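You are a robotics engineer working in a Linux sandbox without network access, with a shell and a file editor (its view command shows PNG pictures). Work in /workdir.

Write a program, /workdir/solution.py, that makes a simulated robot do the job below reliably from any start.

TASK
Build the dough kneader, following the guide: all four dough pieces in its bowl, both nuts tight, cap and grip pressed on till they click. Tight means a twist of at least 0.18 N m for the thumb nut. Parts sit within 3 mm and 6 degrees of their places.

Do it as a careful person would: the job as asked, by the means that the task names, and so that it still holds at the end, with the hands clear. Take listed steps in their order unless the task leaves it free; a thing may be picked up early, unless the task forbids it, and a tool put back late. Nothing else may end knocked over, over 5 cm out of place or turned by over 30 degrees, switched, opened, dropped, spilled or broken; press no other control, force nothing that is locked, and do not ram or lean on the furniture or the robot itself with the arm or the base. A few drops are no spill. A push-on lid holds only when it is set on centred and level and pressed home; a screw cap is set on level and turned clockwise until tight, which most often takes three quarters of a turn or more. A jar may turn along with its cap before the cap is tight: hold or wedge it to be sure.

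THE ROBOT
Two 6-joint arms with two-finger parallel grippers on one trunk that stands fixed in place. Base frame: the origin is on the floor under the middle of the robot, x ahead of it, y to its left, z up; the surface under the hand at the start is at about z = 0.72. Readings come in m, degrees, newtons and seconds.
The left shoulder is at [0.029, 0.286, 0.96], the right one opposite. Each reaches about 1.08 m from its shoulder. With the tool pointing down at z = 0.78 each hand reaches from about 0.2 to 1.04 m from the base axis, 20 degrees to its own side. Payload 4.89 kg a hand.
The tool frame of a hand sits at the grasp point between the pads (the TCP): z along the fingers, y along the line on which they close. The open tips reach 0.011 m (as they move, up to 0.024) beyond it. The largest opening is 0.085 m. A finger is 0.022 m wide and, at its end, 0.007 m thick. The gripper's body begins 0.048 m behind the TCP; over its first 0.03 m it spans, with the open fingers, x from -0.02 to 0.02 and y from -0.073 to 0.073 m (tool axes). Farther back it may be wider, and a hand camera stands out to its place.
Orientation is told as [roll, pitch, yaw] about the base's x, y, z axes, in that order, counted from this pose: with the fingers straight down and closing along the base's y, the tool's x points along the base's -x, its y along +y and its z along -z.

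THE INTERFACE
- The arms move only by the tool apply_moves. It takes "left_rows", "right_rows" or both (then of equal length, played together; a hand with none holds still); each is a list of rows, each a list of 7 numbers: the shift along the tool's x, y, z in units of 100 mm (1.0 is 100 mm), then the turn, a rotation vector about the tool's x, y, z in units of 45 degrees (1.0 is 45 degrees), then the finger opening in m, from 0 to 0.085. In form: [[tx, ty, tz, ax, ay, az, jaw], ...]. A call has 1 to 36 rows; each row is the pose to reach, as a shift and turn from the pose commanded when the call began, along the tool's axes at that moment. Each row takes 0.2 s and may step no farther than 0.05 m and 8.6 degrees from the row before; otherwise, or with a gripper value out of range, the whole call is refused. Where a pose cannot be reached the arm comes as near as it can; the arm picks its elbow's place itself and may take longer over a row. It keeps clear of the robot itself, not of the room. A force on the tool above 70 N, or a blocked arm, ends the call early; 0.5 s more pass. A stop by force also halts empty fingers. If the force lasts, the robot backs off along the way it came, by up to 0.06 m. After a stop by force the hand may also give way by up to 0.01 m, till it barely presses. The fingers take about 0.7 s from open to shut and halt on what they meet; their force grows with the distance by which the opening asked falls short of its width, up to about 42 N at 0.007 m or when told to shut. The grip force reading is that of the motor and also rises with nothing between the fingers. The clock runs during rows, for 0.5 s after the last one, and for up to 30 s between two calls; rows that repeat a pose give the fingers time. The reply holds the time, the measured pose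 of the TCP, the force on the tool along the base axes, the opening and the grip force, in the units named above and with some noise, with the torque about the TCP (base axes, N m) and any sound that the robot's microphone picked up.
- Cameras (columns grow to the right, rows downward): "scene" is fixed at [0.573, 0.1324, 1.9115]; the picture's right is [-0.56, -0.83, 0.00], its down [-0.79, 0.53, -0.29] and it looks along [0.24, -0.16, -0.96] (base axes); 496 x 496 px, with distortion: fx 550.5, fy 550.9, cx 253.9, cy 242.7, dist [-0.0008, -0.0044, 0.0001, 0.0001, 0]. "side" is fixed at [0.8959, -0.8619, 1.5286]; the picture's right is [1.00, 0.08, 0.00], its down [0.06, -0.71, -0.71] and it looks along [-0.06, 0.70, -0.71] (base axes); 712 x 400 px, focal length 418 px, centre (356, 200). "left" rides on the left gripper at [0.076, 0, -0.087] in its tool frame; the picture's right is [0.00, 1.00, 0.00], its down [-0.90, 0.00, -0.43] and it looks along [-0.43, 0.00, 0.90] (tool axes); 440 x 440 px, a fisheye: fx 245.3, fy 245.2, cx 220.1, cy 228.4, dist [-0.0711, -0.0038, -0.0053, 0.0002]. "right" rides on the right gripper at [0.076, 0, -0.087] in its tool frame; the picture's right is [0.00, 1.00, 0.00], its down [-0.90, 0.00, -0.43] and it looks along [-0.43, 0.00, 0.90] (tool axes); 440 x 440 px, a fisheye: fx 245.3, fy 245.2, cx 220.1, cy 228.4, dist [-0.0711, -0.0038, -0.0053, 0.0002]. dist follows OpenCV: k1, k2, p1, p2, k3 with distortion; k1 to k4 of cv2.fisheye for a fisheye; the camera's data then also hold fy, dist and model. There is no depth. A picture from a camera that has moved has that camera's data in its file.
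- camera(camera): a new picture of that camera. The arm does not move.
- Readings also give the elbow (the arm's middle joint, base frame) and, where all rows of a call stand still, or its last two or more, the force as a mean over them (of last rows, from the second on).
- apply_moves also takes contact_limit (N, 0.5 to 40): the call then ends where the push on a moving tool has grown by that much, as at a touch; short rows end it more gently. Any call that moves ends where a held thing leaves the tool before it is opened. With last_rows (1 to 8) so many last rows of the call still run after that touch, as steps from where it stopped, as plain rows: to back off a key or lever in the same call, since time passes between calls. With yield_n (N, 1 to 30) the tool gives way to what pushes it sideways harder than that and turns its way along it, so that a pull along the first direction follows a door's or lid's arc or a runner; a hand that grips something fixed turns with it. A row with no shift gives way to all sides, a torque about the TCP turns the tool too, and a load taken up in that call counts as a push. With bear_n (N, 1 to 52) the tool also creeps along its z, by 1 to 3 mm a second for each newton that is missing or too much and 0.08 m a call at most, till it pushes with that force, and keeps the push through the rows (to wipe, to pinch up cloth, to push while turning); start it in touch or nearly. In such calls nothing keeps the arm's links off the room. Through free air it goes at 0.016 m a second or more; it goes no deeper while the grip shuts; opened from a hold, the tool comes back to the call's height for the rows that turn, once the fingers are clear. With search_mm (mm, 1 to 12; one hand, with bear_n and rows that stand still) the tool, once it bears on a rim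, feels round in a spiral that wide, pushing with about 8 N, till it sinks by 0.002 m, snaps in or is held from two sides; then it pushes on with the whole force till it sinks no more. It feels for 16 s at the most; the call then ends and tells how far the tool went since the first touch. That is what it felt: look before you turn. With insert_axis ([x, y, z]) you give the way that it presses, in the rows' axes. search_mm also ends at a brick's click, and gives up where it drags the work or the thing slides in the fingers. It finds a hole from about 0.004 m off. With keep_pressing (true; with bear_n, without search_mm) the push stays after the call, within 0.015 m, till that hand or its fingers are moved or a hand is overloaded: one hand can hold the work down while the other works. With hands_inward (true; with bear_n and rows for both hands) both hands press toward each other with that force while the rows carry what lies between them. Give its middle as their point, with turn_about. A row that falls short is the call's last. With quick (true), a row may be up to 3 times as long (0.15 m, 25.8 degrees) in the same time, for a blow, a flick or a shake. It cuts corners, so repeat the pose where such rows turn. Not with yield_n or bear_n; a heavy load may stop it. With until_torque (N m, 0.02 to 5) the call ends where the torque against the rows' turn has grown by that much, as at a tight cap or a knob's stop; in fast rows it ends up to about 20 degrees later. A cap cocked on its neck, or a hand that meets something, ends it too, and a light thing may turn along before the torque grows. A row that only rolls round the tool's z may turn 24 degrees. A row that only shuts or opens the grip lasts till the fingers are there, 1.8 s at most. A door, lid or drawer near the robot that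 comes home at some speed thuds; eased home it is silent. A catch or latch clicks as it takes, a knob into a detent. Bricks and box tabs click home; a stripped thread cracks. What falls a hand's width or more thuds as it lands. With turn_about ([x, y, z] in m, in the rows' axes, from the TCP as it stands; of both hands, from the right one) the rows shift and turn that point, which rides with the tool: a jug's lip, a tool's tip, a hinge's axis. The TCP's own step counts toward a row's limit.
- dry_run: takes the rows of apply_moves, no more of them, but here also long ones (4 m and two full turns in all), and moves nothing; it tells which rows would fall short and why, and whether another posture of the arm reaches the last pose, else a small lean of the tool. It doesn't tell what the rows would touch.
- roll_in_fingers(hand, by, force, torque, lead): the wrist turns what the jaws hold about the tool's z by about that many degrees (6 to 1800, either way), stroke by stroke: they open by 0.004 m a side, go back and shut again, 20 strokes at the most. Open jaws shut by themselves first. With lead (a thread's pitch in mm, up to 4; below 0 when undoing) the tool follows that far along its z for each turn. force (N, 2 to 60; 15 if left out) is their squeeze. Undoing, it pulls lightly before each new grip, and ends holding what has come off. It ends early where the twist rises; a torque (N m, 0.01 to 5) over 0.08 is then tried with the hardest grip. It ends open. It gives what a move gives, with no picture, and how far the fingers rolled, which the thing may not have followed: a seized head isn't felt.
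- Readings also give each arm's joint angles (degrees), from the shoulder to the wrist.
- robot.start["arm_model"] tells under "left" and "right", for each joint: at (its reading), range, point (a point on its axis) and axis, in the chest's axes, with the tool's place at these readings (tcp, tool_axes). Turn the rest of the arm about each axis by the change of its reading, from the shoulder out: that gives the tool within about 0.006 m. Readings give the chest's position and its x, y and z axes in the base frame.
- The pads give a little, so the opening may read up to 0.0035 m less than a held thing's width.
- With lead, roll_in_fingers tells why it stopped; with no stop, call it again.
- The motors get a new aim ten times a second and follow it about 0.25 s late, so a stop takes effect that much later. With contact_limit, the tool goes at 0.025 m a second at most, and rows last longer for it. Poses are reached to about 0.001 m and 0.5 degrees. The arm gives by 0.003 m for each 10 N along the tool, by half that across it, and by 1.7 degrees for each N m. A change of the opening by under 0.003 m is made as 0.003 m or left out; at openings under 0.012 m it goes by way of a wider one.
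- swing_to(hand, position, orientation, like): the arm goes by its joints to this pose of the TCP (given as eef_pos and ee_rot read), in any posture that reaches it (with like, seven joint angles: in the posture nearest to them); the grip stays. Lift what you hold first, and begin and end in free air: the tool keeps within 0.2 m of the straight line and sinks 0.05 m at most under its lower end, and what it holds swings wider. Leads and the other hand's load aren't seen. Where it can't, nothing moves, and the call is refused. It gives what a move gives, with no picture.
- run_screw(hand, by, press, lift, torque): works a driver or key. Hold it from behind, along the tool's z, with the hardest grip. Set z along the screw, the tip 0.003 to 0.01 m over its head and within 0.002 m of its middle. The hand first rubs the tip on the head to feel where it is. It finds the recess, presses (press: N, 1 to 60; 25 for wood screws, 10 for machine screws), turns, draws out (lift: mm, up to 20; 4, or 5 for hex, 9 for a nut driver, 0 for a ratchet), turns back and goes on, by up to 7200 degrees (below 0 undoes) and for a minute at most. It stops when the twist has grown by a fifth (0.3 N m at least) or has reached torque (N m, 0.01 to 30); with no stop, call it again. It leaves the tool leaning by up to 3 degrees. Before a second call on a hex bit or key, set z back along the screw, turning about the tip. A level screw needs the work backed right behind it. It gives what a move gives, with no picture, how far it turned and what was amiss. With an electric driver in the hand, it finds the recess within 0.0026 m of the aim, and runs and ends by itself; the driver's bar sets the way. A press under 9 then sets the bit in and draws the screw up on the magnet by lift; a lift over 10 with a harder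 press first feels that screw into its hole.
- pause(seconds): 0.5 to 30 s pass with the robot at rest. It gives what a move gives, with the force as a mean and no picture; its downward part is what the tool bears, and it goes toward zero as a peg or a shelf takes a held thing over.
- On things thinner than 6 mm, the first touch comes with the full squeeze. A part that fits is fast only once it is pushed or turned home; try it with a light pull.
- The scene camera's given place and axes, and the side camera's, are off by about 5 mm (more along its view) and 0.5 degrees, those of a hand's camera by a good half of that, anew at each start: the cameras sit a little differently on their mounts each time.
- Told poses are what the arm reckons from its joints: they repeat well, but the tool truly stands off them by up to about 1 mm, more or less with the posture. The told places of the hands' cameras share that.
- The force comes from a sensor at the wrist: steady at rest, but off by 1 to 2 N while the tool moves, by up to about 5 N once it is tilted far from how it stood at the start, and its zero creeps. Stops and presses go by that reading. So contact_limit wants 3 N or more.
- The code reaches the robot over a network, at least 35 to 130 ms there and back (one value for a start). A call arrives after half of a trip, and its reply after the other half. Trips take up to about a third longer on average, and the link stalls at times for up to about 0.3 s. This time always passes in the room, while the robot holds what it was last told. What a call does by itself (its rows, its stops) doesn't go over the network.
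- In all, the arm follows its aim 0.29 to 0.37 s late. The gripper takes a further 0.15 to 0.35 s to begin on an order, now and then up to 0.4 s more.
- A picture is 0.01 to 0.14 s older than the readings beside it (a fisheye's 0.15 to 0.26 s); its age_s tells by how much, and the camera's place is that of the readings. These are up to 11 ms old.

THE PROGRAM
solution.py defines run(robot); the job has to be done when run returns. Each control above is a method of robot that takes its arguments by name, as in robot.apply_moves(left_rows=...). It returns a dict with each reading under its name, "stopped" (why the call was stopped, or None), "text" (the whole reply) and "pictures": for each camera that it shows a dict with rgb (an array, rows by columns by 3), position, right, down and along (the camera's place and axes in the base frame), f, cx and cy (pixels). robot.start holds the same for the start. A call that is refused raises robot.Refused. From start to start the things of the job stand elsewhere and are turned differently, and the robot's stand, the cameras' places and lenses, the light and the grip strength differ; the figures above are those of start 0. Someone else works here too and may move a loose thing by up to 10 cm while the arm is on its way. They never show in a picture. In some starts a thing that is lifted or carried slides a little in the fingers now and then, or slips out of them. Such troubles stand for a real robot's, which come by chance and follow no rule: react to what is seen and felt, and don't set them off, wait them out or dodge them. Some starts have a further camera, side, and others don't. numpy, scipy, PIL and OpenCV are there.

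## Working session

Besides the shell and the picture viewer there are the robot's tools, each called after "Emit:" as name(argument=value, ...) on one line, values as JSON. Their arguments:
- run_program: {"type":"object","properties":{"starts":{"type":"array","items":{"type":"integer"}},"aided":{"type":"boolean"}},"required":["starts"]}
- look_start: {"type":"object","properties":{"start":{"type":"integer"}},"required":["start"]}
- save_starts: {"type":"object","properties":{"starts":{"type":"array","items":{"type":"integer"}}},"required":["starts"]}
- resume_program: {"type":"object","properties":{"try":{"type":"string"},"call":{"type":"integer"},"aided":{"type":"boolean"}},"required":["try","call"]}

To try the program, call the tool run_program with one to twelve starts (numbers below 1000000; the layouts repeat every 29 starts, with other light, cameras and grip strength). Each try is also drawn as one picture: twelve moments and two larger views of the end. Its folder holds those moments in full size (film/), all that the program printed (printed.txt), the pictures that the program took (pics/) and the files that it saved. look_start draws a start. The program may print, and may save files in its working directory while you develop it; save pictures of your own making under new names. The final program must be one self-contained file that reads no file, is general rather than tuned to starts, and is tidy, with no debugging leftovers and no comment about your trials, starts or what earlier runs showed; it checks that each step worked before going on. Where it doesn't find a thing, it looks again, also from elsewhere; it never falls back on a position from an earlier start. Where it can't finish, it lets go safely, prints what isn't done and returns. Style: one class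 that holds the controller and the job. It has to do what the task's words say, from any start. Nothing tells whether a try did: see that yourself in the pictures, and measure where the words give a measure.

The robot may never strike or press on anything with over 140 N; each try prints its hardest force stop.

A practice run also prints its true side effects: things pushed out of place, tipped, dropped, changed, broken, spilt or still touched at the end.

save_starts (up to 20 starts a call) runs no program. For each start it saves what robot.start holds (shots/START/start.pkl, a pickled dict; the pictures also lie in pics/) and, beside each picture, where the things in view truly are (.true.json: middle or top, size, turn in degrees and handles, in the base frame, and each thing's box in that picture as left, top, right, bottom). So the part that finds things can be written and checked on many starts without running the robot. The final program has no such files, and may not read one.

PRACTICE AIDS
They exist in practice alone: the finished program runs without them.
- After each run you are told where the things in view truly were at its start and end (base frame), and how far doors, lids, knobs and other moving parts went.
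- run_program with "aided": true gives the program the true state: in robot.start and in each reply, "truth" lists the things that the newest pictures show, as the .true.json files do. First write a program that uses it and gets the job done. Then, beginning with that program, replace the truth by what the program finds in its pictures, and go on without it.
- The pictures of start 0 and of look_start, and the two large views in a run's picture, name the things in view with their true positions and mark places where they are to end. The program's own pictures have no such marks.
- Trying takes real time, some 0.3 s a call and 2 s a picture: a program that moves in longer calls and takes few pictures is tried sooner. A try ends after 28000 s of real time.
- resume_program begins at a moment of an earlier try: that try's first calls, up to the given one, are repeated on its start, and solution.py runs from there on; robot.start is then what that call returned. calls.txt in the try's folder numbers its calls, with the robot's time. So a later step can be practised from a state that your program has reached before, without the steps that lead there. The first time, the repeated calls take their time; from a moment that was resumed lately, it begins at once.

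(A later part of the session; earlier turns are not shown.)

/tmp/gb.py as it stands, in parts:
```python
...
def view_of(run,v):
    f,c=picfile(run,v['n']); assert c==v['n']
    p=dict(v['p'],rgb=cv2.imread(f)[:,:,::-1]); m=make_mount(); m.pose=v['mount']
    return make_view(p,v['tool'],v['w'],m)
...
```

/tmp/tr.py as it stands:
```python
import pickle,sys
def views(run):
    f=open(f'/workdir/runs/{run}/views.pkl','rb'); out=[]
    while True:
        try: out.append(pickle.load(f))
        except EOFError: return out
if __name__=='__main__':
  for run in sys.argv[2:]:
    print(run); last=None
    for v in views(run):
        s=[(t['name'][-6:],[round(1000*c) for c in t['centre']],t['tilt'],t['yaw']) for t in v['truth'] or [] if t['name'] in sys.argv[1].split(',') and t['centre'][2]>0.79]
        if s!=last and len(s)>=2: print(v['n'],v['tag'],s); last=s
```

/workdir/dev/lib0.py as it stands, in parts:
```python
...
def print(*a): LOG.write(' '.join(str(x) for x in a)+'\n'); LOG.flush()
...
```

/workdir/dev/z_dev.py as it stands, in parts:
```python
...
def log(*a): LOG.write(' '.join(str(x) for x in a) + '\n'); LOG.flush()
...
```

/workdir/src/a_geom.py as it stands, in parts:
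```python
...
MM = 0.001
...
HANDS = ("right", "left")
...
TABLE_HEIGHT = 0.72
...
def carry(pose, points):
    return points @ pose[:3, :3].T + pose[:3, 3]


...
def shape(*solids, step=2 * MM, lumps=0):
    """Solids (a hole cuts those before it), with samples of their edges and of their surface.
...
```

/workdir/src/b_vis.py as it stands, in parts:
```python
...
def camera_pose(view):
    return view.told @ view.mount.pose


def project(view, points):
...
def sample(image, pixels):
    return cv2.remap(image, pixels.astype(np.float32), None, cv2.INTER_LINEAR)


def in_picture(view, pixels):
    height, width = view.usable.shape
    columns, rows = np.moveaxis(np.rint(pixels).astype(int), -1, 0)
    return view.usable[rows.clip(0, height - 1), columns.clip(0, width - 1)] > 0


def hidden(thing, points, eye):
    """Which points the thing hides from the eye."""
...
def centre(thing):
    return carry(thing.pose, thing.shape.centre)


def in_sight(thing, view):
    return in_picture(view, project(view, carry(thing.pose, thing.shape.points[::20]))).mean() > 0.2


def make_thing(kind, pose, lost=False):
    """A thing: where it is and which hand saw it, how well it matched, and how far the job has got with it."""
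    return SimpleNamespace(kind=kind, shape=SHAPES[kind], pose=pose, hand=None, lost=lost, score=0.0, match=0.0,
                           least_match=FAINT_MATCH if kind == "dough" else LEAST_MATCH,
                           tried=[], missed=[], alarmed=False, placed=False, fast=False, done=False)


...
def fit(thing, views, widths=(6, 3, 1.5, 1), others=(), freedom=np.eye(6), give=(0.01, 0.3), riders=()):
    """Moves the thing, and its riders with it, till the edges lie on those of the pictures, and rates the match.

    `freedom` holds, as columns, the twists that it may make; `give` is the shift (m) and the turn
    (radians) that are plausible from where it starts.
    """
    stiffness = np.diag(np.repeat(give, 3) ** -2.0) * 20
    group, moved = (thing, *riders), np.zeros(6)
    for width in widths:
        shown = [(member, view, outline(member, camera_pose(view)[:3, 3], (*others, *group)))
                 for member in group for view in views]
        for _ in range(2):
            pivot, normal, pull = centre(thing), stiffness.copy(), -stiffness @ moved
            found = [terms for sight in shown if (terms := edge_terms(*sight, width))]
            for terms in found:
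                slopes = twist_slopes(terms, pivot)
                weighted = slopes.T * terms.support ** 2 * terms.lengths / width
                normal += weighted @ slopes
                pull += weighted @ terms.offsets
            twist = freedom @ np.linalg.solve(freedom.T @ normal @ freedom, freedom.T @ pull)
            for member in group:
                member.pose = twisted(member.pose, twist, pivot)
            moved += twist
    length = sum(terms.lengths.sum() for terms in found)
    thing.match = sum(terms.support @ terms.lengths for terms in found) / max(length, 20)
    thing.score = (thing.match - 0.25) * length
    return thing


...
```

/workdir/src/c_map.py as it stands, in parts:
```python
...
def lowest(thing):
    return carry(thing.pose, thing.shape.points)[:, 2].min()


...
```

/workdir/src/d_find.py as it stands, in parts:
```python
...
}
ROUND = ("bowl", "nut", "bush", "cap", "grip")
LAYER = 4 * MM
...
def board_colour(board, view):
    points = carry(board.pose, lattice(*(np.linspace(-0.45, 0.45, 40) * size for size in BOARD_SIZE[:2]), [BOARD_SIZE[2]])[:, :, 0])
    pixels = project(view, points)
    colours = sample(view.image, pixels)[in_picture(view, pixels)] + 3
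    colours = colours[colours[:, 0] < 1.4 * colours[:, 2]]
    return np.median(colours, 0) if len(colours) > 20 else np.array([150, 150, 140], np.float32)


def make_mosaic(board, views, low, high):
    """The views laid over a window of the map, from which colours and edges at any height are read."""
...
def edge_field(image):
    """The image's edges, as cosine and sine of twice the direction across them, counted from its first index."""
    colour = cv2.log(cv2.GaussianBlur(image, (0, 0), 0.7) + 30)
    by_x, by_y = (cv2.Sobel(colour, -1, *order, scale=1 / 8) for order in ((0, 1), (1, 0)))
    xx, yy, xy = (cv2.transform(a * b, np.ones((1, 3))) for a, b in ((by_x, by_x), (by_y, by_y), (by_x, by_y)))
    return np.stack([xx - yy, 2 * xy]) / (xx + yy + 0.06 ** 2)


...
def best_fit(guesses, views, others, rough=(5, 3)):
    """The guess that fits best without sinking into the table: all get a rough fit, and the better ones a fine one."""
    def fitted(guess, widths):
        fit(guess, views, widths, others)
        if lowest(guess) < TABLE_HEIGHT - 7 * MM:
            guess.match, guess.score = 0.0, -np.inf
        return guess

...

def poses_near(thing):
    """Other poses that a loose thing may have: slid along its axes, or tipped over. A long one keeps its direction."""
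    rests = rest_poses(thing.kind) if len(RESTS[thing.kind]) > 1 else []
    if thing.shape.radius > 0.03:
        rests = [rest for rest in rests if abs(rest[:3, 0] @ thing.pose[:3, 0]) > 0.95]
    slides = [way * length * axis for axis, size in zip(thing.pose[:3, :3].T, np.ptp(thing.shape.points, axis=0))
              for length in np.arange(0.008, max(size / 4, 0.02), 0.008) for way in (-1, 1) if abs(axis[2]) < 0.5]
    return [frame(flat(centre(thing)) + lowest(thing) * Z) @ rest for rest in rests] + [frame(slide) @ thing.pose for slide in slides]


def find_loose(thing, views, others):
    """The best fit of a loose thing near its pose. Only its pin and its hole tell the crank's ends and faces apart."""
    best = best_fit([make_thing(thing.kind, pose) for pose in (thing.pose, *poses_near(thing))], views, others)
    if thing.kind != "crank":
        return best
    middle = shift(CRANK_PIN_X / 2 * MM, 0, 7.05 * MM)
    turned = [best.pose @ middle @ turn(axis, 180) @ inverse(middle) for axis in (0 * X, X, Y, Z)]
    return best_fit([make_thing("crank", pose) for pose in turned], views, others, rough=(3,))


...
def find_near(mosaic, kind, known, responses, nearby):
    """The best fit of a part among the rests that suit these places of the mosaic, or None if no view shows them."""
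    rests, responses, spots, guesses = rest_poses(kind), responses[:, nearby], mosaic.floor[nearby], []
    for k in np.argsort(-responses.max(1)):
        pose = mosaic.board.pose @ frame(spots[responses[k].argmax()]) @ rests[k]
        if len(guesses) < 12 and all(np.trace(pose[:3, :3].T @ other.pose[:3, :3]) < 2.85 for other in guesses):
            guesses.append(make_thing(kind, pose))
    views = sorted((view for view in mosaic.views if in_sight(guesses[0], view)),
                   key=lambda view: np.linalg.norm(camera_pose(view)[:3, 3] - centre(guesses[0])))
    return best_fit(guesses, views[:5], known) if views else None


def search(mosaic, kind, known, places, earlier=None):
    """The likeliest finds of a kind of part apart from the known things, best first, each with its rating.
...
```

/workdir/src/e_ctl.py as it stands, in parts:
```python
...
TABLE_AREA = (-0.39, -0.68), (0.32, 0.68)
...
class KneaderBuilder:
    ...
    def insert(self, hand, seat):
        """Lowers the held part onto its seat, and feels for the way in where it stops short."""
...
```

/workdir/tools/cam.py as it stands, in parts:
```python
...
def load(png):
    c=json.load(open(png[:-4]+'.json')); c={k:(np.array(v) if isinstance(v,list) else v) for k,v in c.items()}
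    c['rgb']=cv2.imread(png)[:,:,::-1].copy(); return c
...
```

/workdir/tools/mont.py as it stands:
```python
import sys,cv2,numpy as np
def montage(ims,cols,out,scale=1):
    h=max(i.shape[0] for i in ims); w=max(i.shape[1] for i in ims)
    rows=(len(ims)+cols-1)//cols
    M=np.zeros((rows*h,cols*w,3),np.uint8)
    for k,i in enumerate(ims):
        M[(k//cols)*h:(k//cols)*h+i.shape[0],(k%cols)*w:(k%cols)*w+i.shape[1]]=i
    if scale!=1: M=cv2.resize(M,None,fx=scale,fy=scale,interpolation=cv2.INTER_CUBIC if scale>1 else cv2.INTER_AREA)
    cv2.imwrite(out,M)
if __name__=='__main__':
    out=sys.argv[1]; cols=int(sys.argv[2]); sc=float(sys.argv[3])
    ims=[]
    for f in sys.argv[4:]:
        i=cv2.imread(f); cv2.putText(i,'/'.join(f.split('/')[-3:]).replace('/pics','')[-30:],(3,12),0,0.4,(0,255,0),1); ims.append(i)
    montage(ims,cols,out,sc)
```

```bash
cd /workdir && cat tools/pic.py /tmp/gb.py /tmp/ds.py /tmp/ds_f.py /tmp/ds_s.py; cat dev/z_dev.py; sed -n 222,232p runs/039_start200/log.txt | cut -c1-200; ls runs/039_start200/pics | sed -n 70,80p
```

```text
import sys,glob,cv2
sys.path.insert(0,'/workdir/tools')
from mont import montage
def picfile(run,call):
    calls=[int(l.split()[0]) for l in open(f'/workdir/runs/{run}/calls.txt') if l.split()[-1]=='camera']
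    files=sorted((f for f in glob.glob(f'/workdir/runs/{run}/pics/*.png') if not f.split('/')[-1].startswith('000')),key=lambda f:int(f.split('/')[-1].split('_')[0]))
    calls=calls[-len(files):]
    k=max(i for i,c in enumerate(calls) if c<=call)
    return files[k],calls[k]
if __name__=='__main__':
    ims=[]
    for a in sys.argv[3:]:
        run,cs=a.split(':')
        for c in cs.split(','):
            f,c=picfile(run,int(c)); i=cv2.imread(f); cv2.putText(i,f'{run} #{c}',(3,14),0,0.5,(0,255,0),1); ims.append(i)
    montage(ims,int(sys.argv[1]),'/workdir/v/a.png',float(sys.argv[2]))
import sys; sys.path.insert(0,'/workdir/tools'); sys.path.insert(0,'/tmp')
from full import *
from tr import views
from pic import picfile
def view_of(run,v):
    f,c=picfile(run,v['n']); assert c==v['n']
    p=dict(v['p'],rgb=cv2.imread(f)[:,:,::-1]); m=make_mount(); m.pose=v['mount']
    return make_view(p,v['tool'],v['w'],m)
if __name__=='__main__':
  for run in sys.argv[1:]:
    for v in views(run):
        if v['tag']!='check_hold': continue
        T=[(make_thing(k,p),pl,l,h) for k,p,pl,l,h in v['things']]
        base=T[0][0]
        if np.linalg.norm((v['tool'][:3,3]-centre(base))[:2])>0.13: continue
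        held=make_thing(v['held'],v['tool']@v['in_hand']); view=view_of(run,v)
        out=[]
        for off in ((0,0),(0.012,0.012),(-0.03,0.02),(0.05,-0.05)):
            S=shift(*off,0)
            firm=[make_thing(t.kind,S@t.pose) for t,pl,l,h in T if pl and not h and t.kind in FIRM]
            b=make_thing('base',S@base.pose); c=centre(b)
            fit(b,[view],(4,2),[held],np.eye(6)[:,[0,1,5]],give=(0.003,0.005),riders=firm)
            out.append(f'{b.match:.2f}/{np.linalg.norm(centre(b)-c)*1000:.1f}')
        print(run,v['n'],v['held'],*out,flush=True)
import sys,re; sys.path.insert(0,'/tmp')
from gb import *
out=[]
for run in sys.argv[2:]:
    V=views(run); byn={v['n']:i for i,v in enumerate(V)}; last=None
    for line in open(f'/workdir/runs/{run}/log.txt'):
        m=re.match(r'\s+views till # (\d+)',line)
        if m: last=int(m[1])
        m=re.match(r'\s+inspect (\w+) (\w+) (placed)? (True|False) [\d.]+ at \[([^\]]*)\]',line)
        if not m or m[3] or last not in byn: continue
        kind=m[2]; c=np.array(m[5].split(),float)/1000; vs=V[byn[last]-2:byn[last]+1]
        T=[(make_thing(k,p),l) for k,p,pl,l,h in vs[-1]['things']]
        cand=[t for t,l in T if t.kind==kind and not l]
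        if not cand: continue
        part=min(cand,key=lambda t:np.linalg.norm(centre(t)-c))
        known=[t for t,l in T if t is not part and not l]
        ws=[view_of(run,v) for v in vs]
        seen=best_fit([make_thing(kind,p) for p in [part.pose,*poses_near(part)]],ws,known)
        tr=[x for v in vs for x in v['truth'] or [] if kind in x['name'] and (kind!='dough' or 'piece' in x['name'])]
        d=min([np.linalg.norm(x['centre']-centre(seen)) for x in tr]+[1])
        out.append(dict(run=run,n=last,kind=kind,pose=seen.pose,guess=part.pose,match=seen.match,score=seen.score,d=d,known=[(t.kind,t.pose) for t in known],views=vs,accepted=m[4]))
    print(run,len(out),flush=True)
pickle.dump(out,open(sys.argv[1],'wb'))
import sys; sys.path.insert(0,'/tmp')
from gb import *
D=pickle.load(open('/tmp/ds1.pkl','rb'))+pickle.load(open('/tmp/ds2.pkl','rb'))
for e in D:
    t=make_thing(e['kind'],e['pose']); known=[make_thing(*k) for k in e['known']]; board=make_thing('board',e['views'][0]['board'])
    pts=carry(t.pose,np.random.default_rng(0).permutation(t.shape.cloud)[:400]); cols=[]; per=[]
    for v in e['views']:
        w=view_of(e['run'],v); eye=camera_pose(w)[:3,3]; p=pts
        for o in known: p=p[~hidden(o,p,eye)]
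        px=project(w,p); px=px[in_picture(w,px)]
        if len(px)<5: continue
        c=(sample(w.image,px[None])[0]+3)/board_colour(board,w); r,g,b=np.log(c+0.01).T
        cols.append(np.c_[np.log(c.mean(1)),r-g,g-b])
        per.append(fit(double(t),[w],(1,),known,give=(1e-6,1e-6)).match)
    e['cols']=np.concatenate(cols) if cols else np.zeros((1,3)); e['per']=per
    e['gap']=lowest(t)-TABLE_HEIGHT-FLOOR[map_cells(carry(inverse(board.pose),centre(t)))]
pickle.dump(D,open('/tmp/ds.pkl','wb'))
import sys; sys.path.insert(0,'/tmp')
from gb import *
D=pickle.load(open('/tmp/ds.pkl','rb'))
for e in D:
    mean,spread=COLOURS[e['kind']]
    e['like']=np.exp(-0.5*np.sum(((e['cols']-mean)/spread)**2,-1)).mean()
    e['hue']=np.exp(-0.5*np.sum((((e['cols']-mean)/spread)**2)[:,1:],-1)).mean()
for k in COLOURS:
    for lab,sel in (('true',lambda e:e['d']<0.008),('false',lambda e:e['d']>=0.008)):
        E=[e for e in D if e['kind']==k and sel(e)]
        if not E: continue
        q=lambda key:' '.join(f'{x:.2f}' for x in np.percentile([key(e) for e in E],[0,10,50,90,100]))
        print(f'{k:6} {lab:5} n={len(E):3} match',q(lambda e:e['match']),'| like',q(lambda e:e['like']),'| hue',q(lambda e:e['hue']))
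print()
for e in D:
    if (e['d']>=0.008 and e['match']>0.33) or (e['d']<0.008 and e['match']<0.46): print(e['run'][4:],e['n'],e['kind'],'T' if e['d']<0.008 else f"F{e['d']*1000:.0f}",f"m {e['match']:.2f} like {e['like']:.2f} hue {e['hue']:.2f} gap {e['gap']*1000:.0f}",np.round(e['per'],2),np.median(e['cols'],0).round(2))


import pickle, time, traceback, base64, os
NAMES = {'kneader base': 'base', 'kneader bowl': 'bowl', 'dough paddle': 'paddle', 'dough piece': 'dough', 'cross bar': 'bar',
         'brass bush': 'bush', 'crank arm': 'crank', 'thumb nut': 'nut', 'red cap': 'cap', 'wooden grip': 'grip'}
LOG = open('log.txt', 'w')
def log(*a): LOG.write(' '.join(str(x) for x in a) + '\n'); LOG.flush()
def mm(v): return '[' + ' '.join(f'{x * 1000:.1f}' for x in v) + ']'
_fit = fit
FITS = [None]
DROPS, SEED, NEAR = {}, 0, False
def fit(thing, views, widths=(6, 3, 1.5, 1), *a, **k):
    before = thing.pose
    out = _fit(thing, views, widths, *a, **k)
    if FITS[0] and not (FITS[0] == 'follow_assembly' and len(widths) == 3 and widths[0] == 2 and out.match > 0.42):
        ch = inverse(before) @ out.pose
        log('     fit', FITS[0], thing.kind, f'match {out.match:.2f} score {out.score:.0f} moved', mm(centre(out) - carry(before, out.shape.centre)),
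            'rot', np.round(rotation_vector(ch), 1))
    return out


_upon = search_upon
def search_upon(*a):
    out = _upon(*a); log('  upon', out.kind, f'{out.match:.2f} {out.score:.0f}', mm(centre(out)), f'lean {lean(out.pose):.0f}'); return out


class Dev(KneaderBuilder):
    def __init__(self, robot):
        super().__init__(robot)
        self.n = 0; self.truth = []; self.t0 = time.process_time(); self.quiet = False; self.pics = 0
        self.note_truth(robot.start)
        self.rng = np.random.default_rng(int(SEED or np.asarray(robot.start['pictures']['scene']['rgb']).sum()) if DROPS else 0)
        self.drops = [k for k, p in DROPS.items() if self.rng.random() < p]

    def note_truth(self, reply):
        for t in reply.get('truth') or []:
            if t['name'] in NAMES:
                k, c = NAMES[t['name']], np.array(t['centre'])
                same = [u for u in self.truth if u[0] == k]
                near = min(same, key=lambda u: np.linalg.norm(u[1] - c), default=None)
                if near is None or (np.linalg.norm(near[1] - c) > 0.015 and len(same) < SEARCH_ORDER.count(k)):
                    self.truth.append([k, c, t]); continue
                d = np.linalg.norm(near[1] - c)
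                if d > 0.0025 and not (self.held and self.held.kind == k) and not (k in ('dough', 'nut') and d > 0.015):
                    log('     TRUTH moved', k, mm(c - near[1]), 'to', mm(c), t['yaw'], t['tilt'])
                if not (k in ('dough', 'nut') and d > 0.015): near[1:] = c, t
        if reply.get('truth'): self.latest = reply['truth']

    def versus(self, kind, pose):
        c = carry(pose, SHAPES[kind].centre)
        T = [t for t in getattr(self, 'latest', []) if NAMES.get(t['name']) == kind]
        if not T: return f'at {mm(c)} lean {lean(pose):.1f}'
        t = min(T, key=lambda t: np.linalg.norm(t['centre'] - c))
        return f"at {mm(c)} lean {lean(pose):.1f} yaw {heading(pose[:3, 0]):.0f} | minus truth {mm(c - t['centre'])} tilt {t['tilt']} yaw {t['yaw']}"

    def call(self, control, **arguments):
        self.n += 1
        key = self.active + '_rows'
        if control == 'apply_moves' and self.held and self.quiet and self.held.kind in self.drops and len(arguments.get(key, ())) >= (4 if NEAR else 8):
            tool, mid = self.tool(self.active), centre(self.part('base'))
            ks = [k for k in range(1, len(arguments[key]) - (2 if NEAR else 3)) if all((np.linalg.norm(flat(carry(tool, 0.1 * np.array(r[:3])) - mid)) < 0.13) if NEAR else (np.linalg.norm(flat(carry(tool, 0.1 * np.array(r[:3])) - mid)) > 0.17) for r in arguments[key][k:k + 3])]
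            if ks:
                self.drops.remove(self.held.kind)
                k = int(self.rng.choice(ks))
                arguments[key] = [r[:6] + [r[6] if i < k else min(0.085, self.pinch_width + 0.02)] for i, r in enumerate(arguments[key][:k + 3])]
                log('  PRACTICE DROP', self.held.kind, 'row', k)
                reply = super().call(control, **arguments); self.note_truth(reply); self.n += 1
                return super().call(control, **{key: [[0.0] * 6 + [0.0]] * 5})
        reply = super().call(control, **arguments)
        self.note_truth(reply)
        if control == 'camera':
            self.pics += 1
            h = arguments['camera']
            with open('views.pkl', 'ab') as f:
                pickle.dump(dict(n=self.n, hand=h, tool=self.tool(h), w=self.width(h), mount=self.mounts[h].pose, tag=FITS[0], truth=reply.get('truth'),
                                 p={k: v for k, v in reply['pictures'][h].items() if k != 'rgb'}, held=self.held and self.held.kind, in_hand=self.in_hand,
                                 board=self.board.pose, things=[(t.kind, t.pose, t.placed, t.lost, t is self.held) for t in self.things]), f)
            if not self.quiet: log('   #', self.n, 'camera')
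            return reply
        hand = arguments.get('hand') or ('left' if 'left_rows' in arguments else 'right')
        extra = ' | '.join(l for l in reply['text'].split('\n') if not l.startswith(('left_', 'right_', 'chest', 'time_s', 'left joints', 'right joints', 'stopped', 'truth', 'stops so far')))
        if not self.quiet or reply['stopped'] or extra.strip():
            o = {k: (len(v) if k.endswith('rows') else v) for k, v in arguments.items() if k != 'insert_axis'}
            r = reply
            log('   #', self.n, f"{r['time_s']:.0f}s", ' '.join(f'{k.replace("_rows", "")}={v}' for k, v in o.items()), mm(r[hand + '_eef_pos']), r[hand + '_ee_rot'], 'F', r[hand + '_ft_force'],
                'T', r[hand + '_torque'], f"w {r[hand + '_gripper_width'] * 1000:.1f} f {r[hand + '_finger_force']}", ('STOP ' + r['stopped'][:150]) if r['stopped'] else '', extra[:200])
        return reply

    def go_along(self, hand, goal):
        q, self.quiet = self.quiet, True
        try: super().go_along(hand, goal)
        finally: self.quiet = q

    def close_views(self, *a, **k):
        q, self.quiet = self.quiet, True
        try: return super().close_views(*a, **k)
        finally: self.quiet = q; log('   views till #', self.n)

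    def high_views(self, *a, **k):
        q, self.quiet = self.quiet, True
        try: return super().high_views(*a, **k)
        finally: self.quiet = q; log('   high views till #', self.n)

    def find_parts(self):
        return getattr(self, 'resumed', False) or super().find_parts()

    def take_stock(self, views):
        super().take_stock(views)
        for t in self.things: log('  found', t.kind, f'{t.match:.2f}', mm(centre(t)), f'{lean(t.pose):.0f}', 'LOST' * bool(t.lost))

    def inspect(self, hand, thing):
        ok = super().inspect(hand, thing)
        log('  inspect', hand, thing.kind, 'placed' if thing.placed else '', ok, f'{thing.match:.2f}', self.versus(thing.kind, thing.pose))
        return ok

    def follow_paddle(self, views, pieces):
        super().follow_paddle(views, pieces); log('  paddle', self.versus('paddle', self.part('paddle').pose))

    def in_place(self, part):
        ok = super().in_place(part)
        if part.placed or ok: log('  in_place', part.kind, ok, '' if part.kind == 'dough' else np.round(np.array(self.misfit(part)) * [1000, 1000, 1], 1), f'turn {self.off_line(part.pose):.1f}' * (part.kind in LENGTHWISE), 'fast', part.fast)
        return ok

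    def persist(self, step, *arguments):
        def logged(*a):
            name = step.__name__ + ' ' + ' '.join(x.kind for x in a if hasattr(x, 'kind'))
            log(f"== {name} call {self.n} t {self.readings['time_s']:.0f} cpu {time.process_time() - self.t0:.0f} pics {self.pics}")
            self.save()
            try: return step(*a)
            except Setback as e:
                log('  SETBACK', e); raise
            except Exception:
                log(traceback.format_exc()); raise
        return super().persist(logged, *arguments)

    def save(self):
        def plain(t): return {k: v for k, v in vars(t).items() if k != 'shape'}
        if self.board is None: return
        state = {k: v for k, v in vars(self).items() if k in ('opening', 'mounts', 'parked', 'active', 'in_hand', 'pinch_width', 'n')}
        with open('states.pkl', 'ab') as f: pickle.dump((state, plain(self.board), [plain(t) for t in self.things]), f)

    def restore(self, blob):
        state, board, things = pickle.loads(base64.b64decode(blob))
        vars(self).update(state); self.resumed = True
        def rich(d):
            t = make_thing(d['kind'], d['pose']); vars(t).update(d); return t
        self.board, self.things = rich(board), [rich(t) for t in things]


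def _wrap(name, fits=False, show=None):
    def method(self, *a, **k):
        log('  >', name, *[x.kind if hasattr(x, 'kind') else x for x in a if hasattr(x, 'kind') or isinstance(x, str)])
        old, FITS[0] = FITS[0], name if fits else None
        try: return getattr(KneaderBuilder, name)(self, *a, **k)
        finally:
            FITS[0] = old
            if show and self.held: log('     held', self.versus(self.held.kind, self.tool(self.active) @ self.in_hand))
    if hasattr(KneaderBuilder, name): setattr(Dev, name, method)

for _n in ('pick', 'insert', 'set_down', 'fasten', 'tighten', 'pull_base', 'let_go', 'press_home'): _wrap(_n)
for _n in ('glance', 'follow_assembly'): _wrap(_n, True)
for _n in ('count_dough', 'find_on_base', 'locate'): _wrap(_n)
_wrap('check_hold', True, True)
RESUME = None


def run(robot):
    b = Dev(robot)
    if RESUME: b.restore(RESUME)
    try: b.run()
    except Exception:
        log(traceback.format_exc()); print(traceback.format_exc()[-600:])
    log(f"END call {b.n} t {b.readings['time_s']:.0f} cpu {time.process_time() - b.t0:.0f} pics {b.pics}")
== advance dough call 228 t 542 cpu 89 pics 72
  > locate dough
   views till # 234
  inspect left dough  False 0.29 at [794.7 199.6 744.2] lean 1.7 yaw 1 | minus truth [0.7 0.6 -0.8] tilt 0 yaw 132.0
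   high views till # 242
   views till # 249
  inspect left dough  True 0.32 at [629.7 387.6 736.9] lean 0.0 yaw 2 | minus truth [-164.3 188.6 -8.1] tilt 0 yaw 132.0
   views till # 255
  inspect left dough  True 0.32 at [755.1 360.0 732.7] lean 0.0 yaw -4 | minus truth [-38.9 161.0 -12.3] tilt 0 yaw 132.0
   views till # 262
  inspect left dough  True 0.33 at [733.1 370.9 733.9] lean 0.0 yaw 1 | minus truth [-60.9 171.9 -11.1] tilt 0 yaw 132.0
1007_left.png
1009_left.json
1009_left.png
100_right.json
100_right.png
1011_left.json
1011_left.png
1020_left.json
1020_left.png
1029_right.json
1029_right.png
```

```bash
cd /workdir && OMP_NUM_THREADS=1 python tools/pic.py 3 1.0 039_start200:230,232,234,245,247,249,390,400,412
```

```text
(no output)
```

View /workdir/v/a.png

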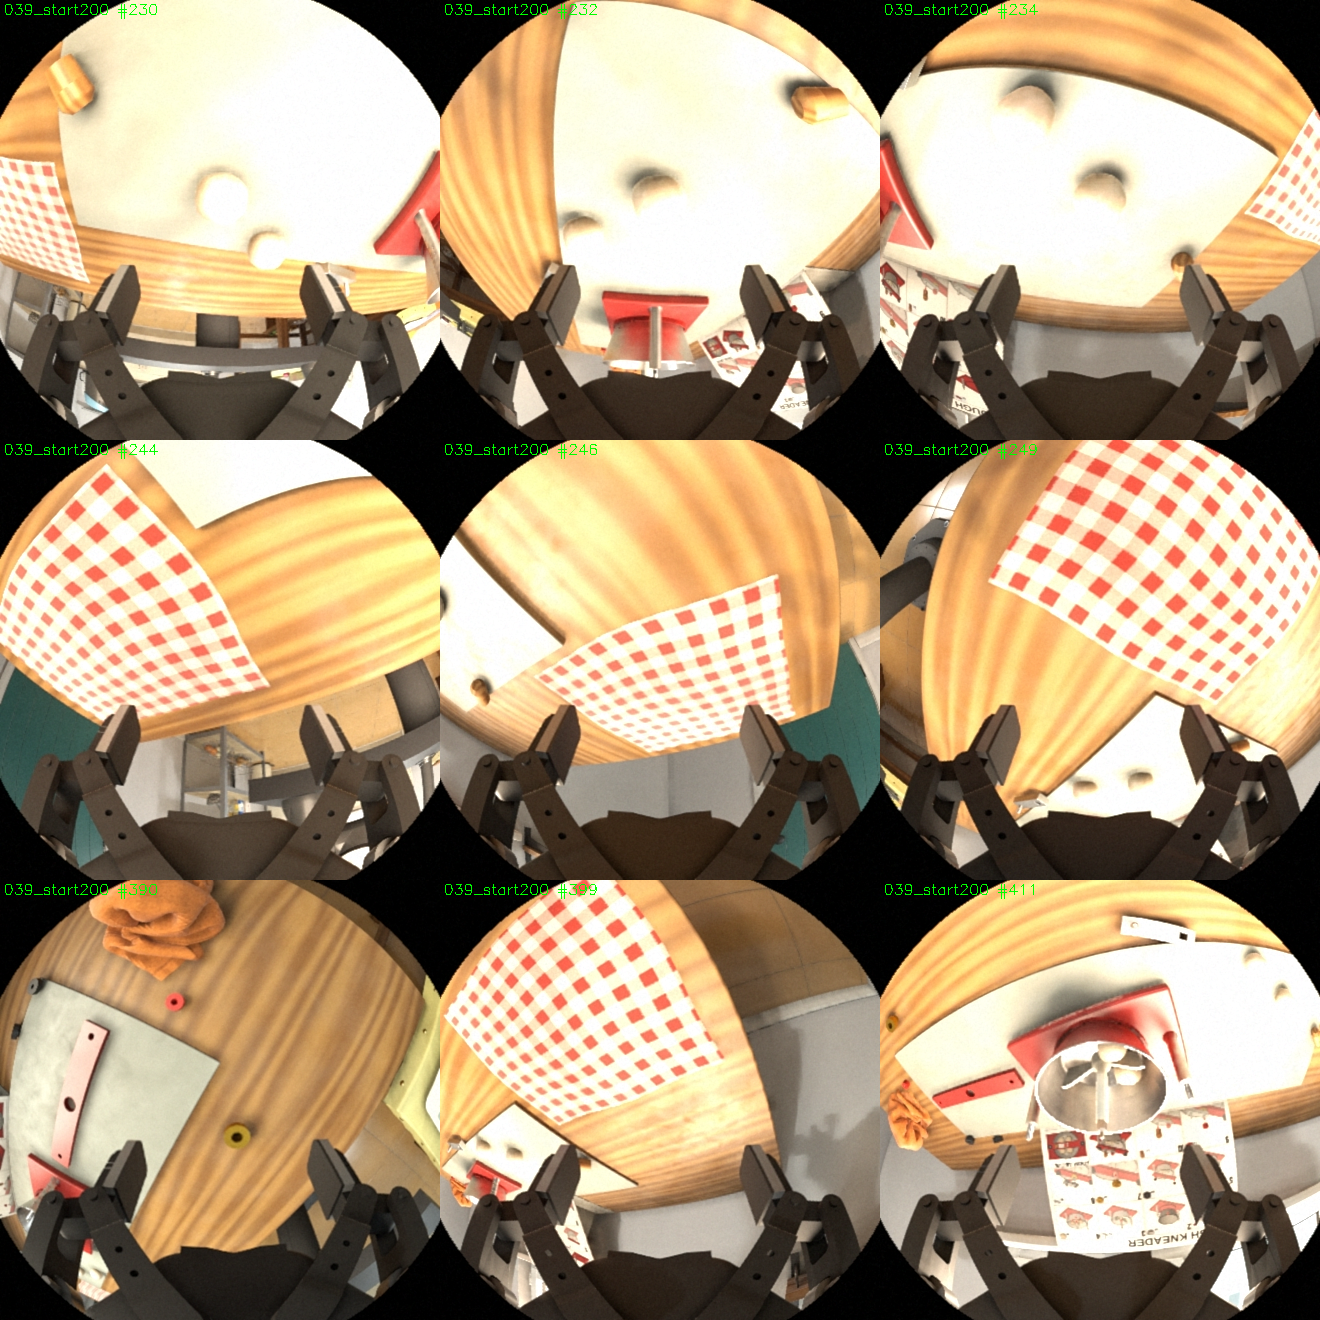

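```bash
cd /workdir && cat tools/full.py | head -20; ls -la /tmp/ds*.pkl; cat > /tmp/dsd.py <<'EOF'
import sys,re; sys.path.insert(0,'/tmp')
from gb import *
out=[]
for run in sys.argv[2:]:
    try: V=views(run)
    except Exception: continue
    byn={v['n']:i for i,v in enumerate(V)}; last=None
    for line in open(f'/workdir/runs/{run}/log.txt'):
        m=re.match(r'\s+views till # (\d+)',line)
        if m: last=int(m[1])
        m=re.match(r'\s+inspect (\w+) (\w+) (placed)? (True|False) [\d.]+ at \[([^\]]*)\]',line)
        if not m or m[3] or last not in byn or m[2]!='dough': continue
        kind=m[2]; c=np.array(m[5].split(),float)/1000; vs=V[byn[last]-2:byn[last]+1]
        try:
            T=[(make_thing(k,p),l) for k,p,pl,l,h in vs[-1]['things']]
            ws=[view_of(run,v) for v in vs]
        except Exception: continue
        cand=[t for t,l in T if t.kind==kind and not l]
        if not cand: continue
        part=min(cand,key=lambda t:np.linalg.norm(centre(t)-c))
        known=[t for t,l in T if t is not part and not l]
        seen=find_loose(part,ws,known)
        tr=[x for v in vs for x in v['truth'] or [] if kind in x['name'] and 'piece' in x['name']]
        d=min([np.linalg.norm(x['centre']-centre(seen)) for x in tr]+[1])
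        out.append(dict(run=run,n=last,kind=kind,pose=seen.pose,guess=part.pose,match=seen.match,score=seen.score,d=d,known=[(t.kind,t.pose) for t in known],views=vs,accepted=m[4]))
    print(run,len(out),flush=True)
pickle.dump(out,open(sys.argv[1],'wb'))
EOF
R=($(ls runs | grep -E '^0(2[5-9]|3[0-9])_')); echo ${#R[@]}; h=$((${#R[@]}/2))
export OMP_NUM_THREADS=1
timeout 550 python /tmp/dsd.py /tmp/dd1.pkl ${R[@]:0:$h} | tail -1 &
timeout 550 python /tmp/dsd.py /tmp/dd2.pkl ${R[@]:$h} | tail -1; wait
```

```text
import sys,pickle,json,glob,time,numpy as np,cv2
sys.path.insert(0,'/workdir/tools')
from mont import montage
import os
src=''.join(open(f).read() for f in sorted(glob.glob('/workdir/src/*.py')))
name=f'fullsrc{os.getpid()}'
open(f'/tmp/{name}.py','w').write(src); sys.path.insert(0,'/tmp')
exec(f'from {name} import *')
M=sys.modules[name]
import atexit; atexit.register(lambda: os.remove(f'/tmp/{name}.py'))
def tool_of(r,h): return frame(r[h+'_eef_pos'],Rotation.from_euler('xyz',r[h+'_ee_rot'],degrees=True).as_matrix())@TOOL_DOWN
def draw(view,things,scale=2,box=None,others=True):
    im=cv2.resize(view.image.clip(0,255).astype(np.uint8)[:,:,::-1],None,fx=scale,fy=scale,interpolation=cv2.INTER_CUBIC)
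    for t in things:
        sh=outline(t,camera_pose(view)[:3,3],[o for o in things if o is not t and o.kind!='board'] if others else ())
        if len(sh)==0: continue
        px=project(view,carry(t.pose,t.shape.points[sh])); px=px[in_picture(view,px)]
        for p in (px+.5)*scale-.5: 
            im[int(round(p[1])),int(round(p[0]))]=(0,255,0)
            if scale<=2: im[int(round(p[1]))+1,int(round(p[0]))]=(0,255,0)
-rw-r--r-- 1 agent agent 8898723 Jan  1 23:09 /tmp/ds.pkl
-rw-r--r-- 1 agent agent 2314504 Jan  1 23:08 /tmp/ds1.pkl
-rw-r--r-- 1 agent agent 2790121 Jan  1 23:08 /tmp/ds2.pkl
44
032_start141 0
039_start200 103
```

```bash
cd /workdir && cat > /tmp/dsd_f.py <<'EOF'
import sys; sys.path.insert(0,'/tmp')
from gb import *
D=pickle.load(open('/tmp/dd2.pkl','rb'))+[e for e in pickle.load(open('/tmp/ds.pkl','rb')) if e['kind']=='dough']
seen=set(); E=[]
for e in D:
    if (e['run'],e['n']) in seen: continue
    seen.add((e['run'],e['n'])); E.append(e)
for e in E:
    t=make_thing('dough',e['pose']); known=[make_thing(*k) for k in e['known']]; board=make_thing('board',e['views'][0]['board'])
    ws=[view_of(e['run'],v) for v in e['views']]
    c=centre(t); pts=c+0.7*(carry(t.pose,t.shape.cloud[::7])-c)
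    rg=[];gb_=[];ed=[]
    for w in ws:
        eye=camera_pose(w)[:3,3]; p=pts
        for o in known: p=p[~hidden(o,p,eye)]
        px=project(w,p); px=px[in_picture(w,px)]
        if len(px)<5: continue
        col=np.log((sample(w.image,px[None])[0]+3)/board_colour(board,w))
        rg.append(col[:,0]-col[:,1]); gb_.append(col[:,1]-col[:,2])
        ed.append(sample(np.hypot(*edge_field(w.image)).astype(np.float32),px[None])[0])
    e['rg']=np.concatenate(rg) if rg else np.zeros(1); e['gb']=np.concatenate(gb_) if rg else np.zeros(1); e['ed']=np.concatenate(ed) if rg else np.zeros(1)
pickle.dump(E,open('/tmp/dd.pkl','wb'))
for lab,sel in (('true',lambda e:e['d']<0.008),('false',lambda e:e['d']>=0.008)):
    S=[e for e in E if sel(e)]
    q=lambda key:' '.join(f'{x:.2f}' for x in np.percentile([key(e) for e in S],[0,5,50,95,100]))
    print(lab,len(S),'match',q(lambda e:e['match']),'| ed',q(lambda e:e['ed'].mean()),'| rg',q(lambda e:e['rg'].mean()),'| gb',q(lambda e:e['gb'].mean()))
for e in E:
    if e['d']>=0.008 or e['match']<0.42: print(e['run'][4:],e['n'],'T' if e['d']<0.008 else f"F{e['d']*1000:.0f}",f"m {e['match']:.2f} ed {e['ed'].mean():.2f} rg {e['rg'].mean():.2f} gb {e['gb'].mean():.2f}")
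EOF
OMP_NUM_THREADS=1 timeout 550 python /tmp/dsd_f.py
```

```text
true 70 match 0.29 0.39 0.58 0.68 0.72 | ed 0.11 0.14 0.20 0.27 0.33 | rg 0.03 0.04 0.07 0.11 0.12 | gb -0.00 0.03 0.05 0.09 0.09
false 33 match 0.19 0.22 0.34 0.38 0.39 | ed 0.21 0.21 0.39 0.50 0.56 | rg 0.11 0.12 0.23 0.30 0.32 | gb -0.00 0.01 0.02 0.22 0.34
start175 147 F48 m 0.19 ed 0.28 rg 0.26 gb 0.34
start175 242 T m 0.42 ed 0.25 rg 0.07 gb 0.05
start183 285 F116 m 0.38 ed 0.40 rg 0.27 gb 0.02
start183 456 F26 m 0.28 ed 0.22 rg 0.13 gb 0.14
start183 470 F141 m 0.33 ed 0.40 rg 0.28 gb 0.02
start183 533 F143 m 0.36 ed 0.41 rg 0.30 gb 0.02
start183 548 F115 m 0.33 ed 0.37 rg 0.28 gb 0.02
start183 660 F37 m 0.21 ed 0.21 rg 0.20 gb 0.21
start183 674 F112 m 0.36 ed 0.38 rg 0.23 gb 0.02
start183 737 F113 m 0.34 ed 0.38 rg 0.28 gb 0.02
start183 752 F119 m 0.34 ed 0.37 rg 0.23 gb 0.02
start183 761 F119 m 0.34 ed 0.39 rg 0.25 gb 0.02
start183 873 F41 m 0.22 ed 0.21 rg 0.21 gb 0.23
start183 887 F112 m 0.35 ed 0.38 rg 0.22 gb 0.01
start183 894 F164 m 0.35 ed 0.43 rg 0.29 gb 0.02
start183 957 F165 m 0.39 ed 0.41 rg 0.29 gb 0.02
start183 967 F155 m 0.35 ed 0.44 rg 0.26 gb 0.02
start183 1078 F25 m 0.29 ed 0.21 rg 0.14 gb 0.14
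start183 1093 F140 m 0.34 ed 0.42 rg 0.27 gb 0.03
start183 1164 F207 m 0.36 ed 0.56 rg 0.26 gb 0.01
start183 1235 F146 m 0.35 ed 0.42 rg 0.24 gb 0.02
start183 1292 F26 m 0.28 ed 0.21 rg 0.14 gb 0.15
start183 1306 F191 m 0.36 ed 0.50 rg 0.19 gb -0.00
start183 1368 F187 m 0.35 ed 0.51 rg 0.19 gb 0.02
start183 1441 F25 m 0.29 ed 0.21 rg 0.13 gb 0.13
start174 245 T m 0.39 ed 0.22 rg 0.06 gb 0.04
start188 193 T m 0.42 ed 0.12 rg 0.07 gb 0.05
start188 227 T m 0.39 ed 0.19 rg 0.07 gb 0.05
start200 234 T m 0.29 ed 0.16 rg 0.04 gb 0.04
start200 249 F250 m 0.32 ed 0.35 rg 0.18 gb 0.09
start200 255 F166 m 0.32 ed 0.37 rg 0.21 gb 0.20
start200 262 F183 m 0.33 ed 0.38 rg 0.25 gb 0.11
start200 326 F335 m 0.26 ed 0.42 rg 0.14 gb 0.02
start200 332 F353 m 0.28 ed 0.36 rg 0.11 gb 0.04
start200 338 F361 m 0.28 ed 0.43 rg 0.15 gb 0.02
start200 401 F329 m 0.29 ed 0.40 rg 0.11 gb 0.00
start200 407 F372 m 0.34 ed 0.50 rg 0.27 gb 0.05
start200 422 F385 m 0.39 ed 0.48 rg 0.32 gb 0.09
start200 533 T m 0.30 ed 0.18 rg 0.05 gb 0.06
start200 568 T m 0.37 ed 0.15 rg 0.05 gb 0.03
```

```bash
cd /workdir && cat tools/tr.py | head -20; cat > /tmp/dsd_h.py <<'EOF'
import sys; sys.path.insert(0,'/tmp')
from gb import *
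def pattern(t,ws,known):
    c=centre(t); pts=c+0.7*(carry(t.pose,t.shape.cloud[::7])-c); ed=[]
    for w in ws:
        eye=camera_pose(w)[:3,3]; p=pts
        for o in known: p=p[~hidden(o,p,eye)]
        px=project(w,p); px=px[in_picture(w,px)]
        if len(px)>4: ed.append(sample(np.hypot(*edge_field(w.image)).astype(np.float32),px[None])[0])
    return np.concatenate(ed).mean() if ed else 1
for run in sys.argv[1:]:
    V=views(run); k=next(i for i,v in enumerate(V) if not all(l for _,_,_,l,_ in v['things']))
    later=V[k]; mounts={h:next(v['mount'] for v in V[k:] if v['hand']==h) for h in HANDS}
    ws=[view_of(run,dict(v,mount=mounts[v['hand']])) for v in V[:k]]
    board=make_thing('board',later['board']); known=[make_thing(kk,p) for kk,p,pl,l,h in later['things'] if kk in('base','bowl','bar','paddle')]
    tr=[x['centre'] for v in V[:k] for x in v['truth'] if 'piece' in x['name']]
    mosaic=make_mosaic(board,ws,*TABLE_AREA); out=[]
    for f in search(mosaic,'dough',known,12):
        vs=sorted((v for v in ws if in_sight(f,v)),key=lambda v:np.linalg.norm(camera_pose(v)[:3,3]-centre(f)))[:5]
        d=min(np.linalg.norm(c-centre(f)) for c in tr)
        out.append(f"{'T' if d<0.01 else 'F'} m{f.match:.2f} e{pattern(f,vs,known):.2f} r{f.rating:.0f}")
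    print(run,' | '.join(out),flush=True)
EOF
export OMP_NUM_THREADS=1; timeout 500 python /tmp/dsd_h.py 039_start200 039_start174 039_start177 039_start184 037_start183 & timeout 500 python /tmp/dsd_h.py 039_start186 039_start188 039_start189 039_start198 037_start175; wait
```

```text
039_start200 T m0.66 e0.21 r266 | T m0.62 e0.09 r120 | T m0.55 e0.13 r113 | T m0.35 e0.09 r44 | F m0.53 e0.56 r24 | F m0.41 e0.60 r9 | F m0.38 e0.54 r8 | F m0.40 e0.43 r8 | F m0.37 e0.55 r7 | F m0.36 e0.55 r7 | F m0.38 e0.46 r6 | F m0.37 e0.41 r6
039_start186 T m0.80 e0.30 r472 | T m0.75 e0.26 r464 | T m0.73 e0.28 r455 | T m0.59 e0.15 r237 | F m0.55 e0.58 r25 | F m0.40 e0.57 r20 | F m0.42 e0.61 r19 | F m0.41 e0.57 r15 | F m0.40 e0.51 r14 | F m0.42 e0.58 r13 | F m0.47 e0.53 r12 | F m0.45 e0.56 r10
039_start174 T m0.73 e0.20 r317 | T m0.59 e0.21 r280 | T m0.59 e0.28 r225 | T m0.54 e0.20 r223 | F m0.42 e0.58 r17 | F m0.41 e0.44 r16 | F m0.42 e0.56 r16 | F m0.39 e0.56 r15 | F m0.39 e0.41 r15 | F m0.39 e0.51 r15 | F m0.38 e0.56 r13 | F m0.39 e0.47 r13
039_start188 T m0.72 e0.10 r403 | T m0.62 e0.14 r379 | T m0.62 e0.19 r357 | T m0.59 e0.14 r301 | F m0.35 e0.40 r12 | F m0.33 e0.50 r12 | F m0.32 e0.50 r12 | F m0.33 e0.38 r10 | F m0.32 e0.46 r10 | F m0.32 e0.47 r10 | F m0.32 e0.42 r8 | F m0.27 e0.50 r3
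039_start177 T m0.75 e0.23 r459 | T m0.67 e0.21 r423 | T m0.79 e0.24 r396 | T m0.63 e0.20 r382 | F m0.60 e0.55 r35 | F m0.46 e0.67 r18 | F m0.48 e0.67 r16 | F m0.48 e0.64 r16 | F m0.44 e0.68 r16 | F m0.52 e0.57 r16 | F m0.50 e0.58 r13 | F m0.51 e0.59 r13
039_start189 T m0.75 e0.22 r464 | T m0.76 e0.22 r456 | T m0.70 e0.37 r349 | T m0.81 e0.24 r340 | F m0.59 e0.58 r34 | F m0.54 e0.63 r25 | F m0.51 e0.63 r17 | F m0.49 e0.66 r15 | F m0.47 e0.61 r13 | F m0.52 e0.57 r12 | F m0.49 e0.57 r12 | F m0.49 e0.59 r10
039_start198 T m0.68 e0.23 r449 | T m0.74 e0.18 r433 | T m0.66 e0.17 r426 | T m0.70 e0.28 r398 | F m0.46 e0.66 r16 | F m0.46 e0.69 r16 | F m0.44 e0.69 r15 | F m0.45 e0.63 r13 | F m0.50 e0.58 r13 | F m0.48 e0.57 r12 | F m0.47 e0.60 r11cat: tools/tr.py: No such file or directory
Traceback (most recent call last):
  File "/tmp/dsd_h.py", line 13, in <module>
    later=V[k]; mounts={h:next(v['mount'] for v in V[k:] if v['hand']==h) for h in HANDS}
                          ~~~~^^^^^^^^^^^^^^^^^^^^^^^^^^^^^^^^^^^^^^^^^^^
StopIteration
Traceback (most recent call last):
  File "/tmp/dsd_h.py", line 13, in <module>
    later=V[k]; mounts={h:next(v['mount'] for v in V[k:] if v['hand']==h) for h in HANDS}
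                          ~~~~^^^^^^^^^^^^^^^^^^^^^^^^^^^^^^^^^^^^^^^^^^^
StopIteration
```

```bash
cd /workdir && cp -r src /tmp/src_039 && python - <<'EOF'
import re
p='src/b_vis.py'; s=open(p).read()
s=s.replace('''    length = sum(terms.lengths.sum() for terms in found)
    thing.match = sum(terms.support @ terms.lengths for terms in found) / max(length, 20)
    thing.score = (thing.match - 0.25) * length
    return thing
''','''    thing.length = sum(terms.lengths.sum() for terms in found)
    return rated(thing, sum(terms.support @ terms.lengths for terms in found) / max(thing.length, 20))
''')
s=s.replace('''def fit(thing, views,''','''def rated(thing, match):
    """The match is the share of the outline that is seen; the score also grows with the outline's length."""
    thing.match, thing.score = match, (match - 0.25) * thing.length
    return thing


def fit(thing, views,''')
s=s.replace("lost=lost, score=0.0, match=0.0,\n                           least_match=","lost=lost, length=0.0, score=0.0,\n                           match=0.0, least_match=")
open(p,'w').write(s)
p='src/d_find.py'; s=open(p).read()
s=s.replace('''def poses_near(thing):''','''def judged(find, board, views, others):
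    """Dough is plain and pale. That counts for a faint outline, and a pattern or a tint within it counts against."""
    if find.kind != "dough":
        return find
    within, samples = centre(find) + 0.7 * (carry(find.pose, find.shape.cloud[::7]) - centre(find)), []
    for view in views:
        pixels = project(view, within)
        shown = in_picture(view, pixels)
        for cover in others:
            shown &= ~hidden(cover, within, camera_pose(view)[:3, 3])
        tints = -np.diff(np.log((view.image + 3) / board_colour(board, view)))
        samples += list(sample(np.dstack([np.hypot(*edge_field(view.image)), tints]), pixels[None])[0][shown])
    if not samples:
        return find
    pattern, *tint = np.mean(samples, 0)
    return rated(find, find.match + 0.27 - pattern - np.linalg.norm(tint - DOUGH_TINT))


def poses_near(thing):''')
s=s.replace('''ROUND = (''','''DOUGH_TINT = np.array([0.06, 0.05])
ROUND = (''')
s=s.replace("def find_loose(thing, views, others):","def find_loose(thing, board, views, others):")
s=s.replace('''    if thing.kind != "crank":
        return best
''','''    if thing.kind != "crank":
        return judged(best, board, views, others)
''')
s=s.replace('''    views = sorted((view for view in mosaic.views if in_sight(guesses[0], view)),
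                   key=lambda view: np.linalg.norm(camera_pose(view)[:3, 3] - centre(guesses[0])))
    return best_fit(guesses, views[:5], known) if views else None''','''    views = sorted((view for view in mosaic.views if in_sight(guesses[0], view)),
                   key=lambda view: np.linalg.norm(camera_pose(view)[:3, 3] - centre(guesses[0])))[:5]
    return judged(best_fit(guesses, views, known), mosaic.board, views, known) if views else None''')
s=s.replace('''        if lowest(guess) < TABLE_HEIGHT - 7 * MM:
            guess.match, guess.score = 0.0, -np.inf
''','''        if lowest(guess) < TABLE_HEIGHT - 7 * MM:
            guess.match, guess.score = 0.0, -np.inf
''')
open(p,'w').write(s)
p='src/e_ctl.py'; s=open(p).read()
s=s.replace("find_loose(thing, views, others)","find_loose(thing, self.board, views, others)")
open(p,'w').write(s)
EOF
grep -n -A4 "^def make_thing" src/b_vis.py
cat > /tmp/dsd_t.py <<'EOF'
import sys; sys.path.insert(0,'/tmp')
from gb import *
E=pickle.load(open('/tmp/dd.pkl','rb')); T=[];F=[]
for e in E:
    t=make_thing('dough',e['pose']); t.match=e['match']; t.length=100; known=[make_thing(*k) for k in e['known']]; board=make_thing('board',e['views'][0]['board'])
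    ws=[view_of(e['run'],v) for v in e['views']]
    t0=time.time(); judged(t,board,ws,known)
    (T if e['d']<0.008 else F).append((round(float(t.match),2),round(float(e['match']),2)))
print(time.time()-t0); print(sorted(T)[:14],sorted(T)[-3:]); print(sorted(F)[-10:])
EOF
export OMP_NUM_THREADS=1; timeout 500 python /tmp/dsd_t.py & timeout 500 python /tmp/dsd_h.py 039_start200 039_start189 039_start174; wait
```

```text
139:def make_thing(kind, pose, lost=False):
140-    """A thing: where it is and which hand saw it, how well it matched, and how far the job has got with it."""
141-    return SimpleNamespace(kind=kind, shape=SHAPES[kind], pose=pose, hand=None, lost=lost, length=0.0, score=0.0,
142-                           match=0.0, least_match=FAINT_MATCH if kind == "dough" else LEAST_MATCH,
143-                           tried=[], missed=[], alarmed=False, placed=False, fast=False, done=False)
039_start200 T m0.60 e0.21 r228 | T m0.65 e0.09 r130 | T m0.53 e0.13 r106 | T m0.35 e0.09 r45
039_start189 T m0.78 e0.22 r494 | T m0.78 e0.22 r476 | T m0.80 e0.24 r334 | T m0.59 e0.37 r268
039_start174 T m0.72 e0.20 r313 | T m0.58 e0.21 r270 | T m0.54 e0.20 r224 | T m0.54 e0.28 r194
0.02104663848876953
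[(0.33, 0.46), (0.37, 0.3), (0.38, 0.29), (0.43, 0.39), (0.43, 0.42), (0.44, 0.42), (0.45, 0.39), (0.47, 0.37), (0.47, 0.43), (0.47, 0.47), (0.48, 0.48), (0.49, 0.58), (0.52, 0.5), (0.52, 0.51)] [(0.76, 0.66), (0.8, 0.71), (0.82, 0.72)]
[(0.06, 0.36), (0.07, 0.34), (0.08, 0.29), (0.08, 0.35), (0.12, 0.32), (0.13, 0.28), (0.21, 0.28), (0.22, 0.28), (0.23, 0.29), (0.24, 0.29)]
```

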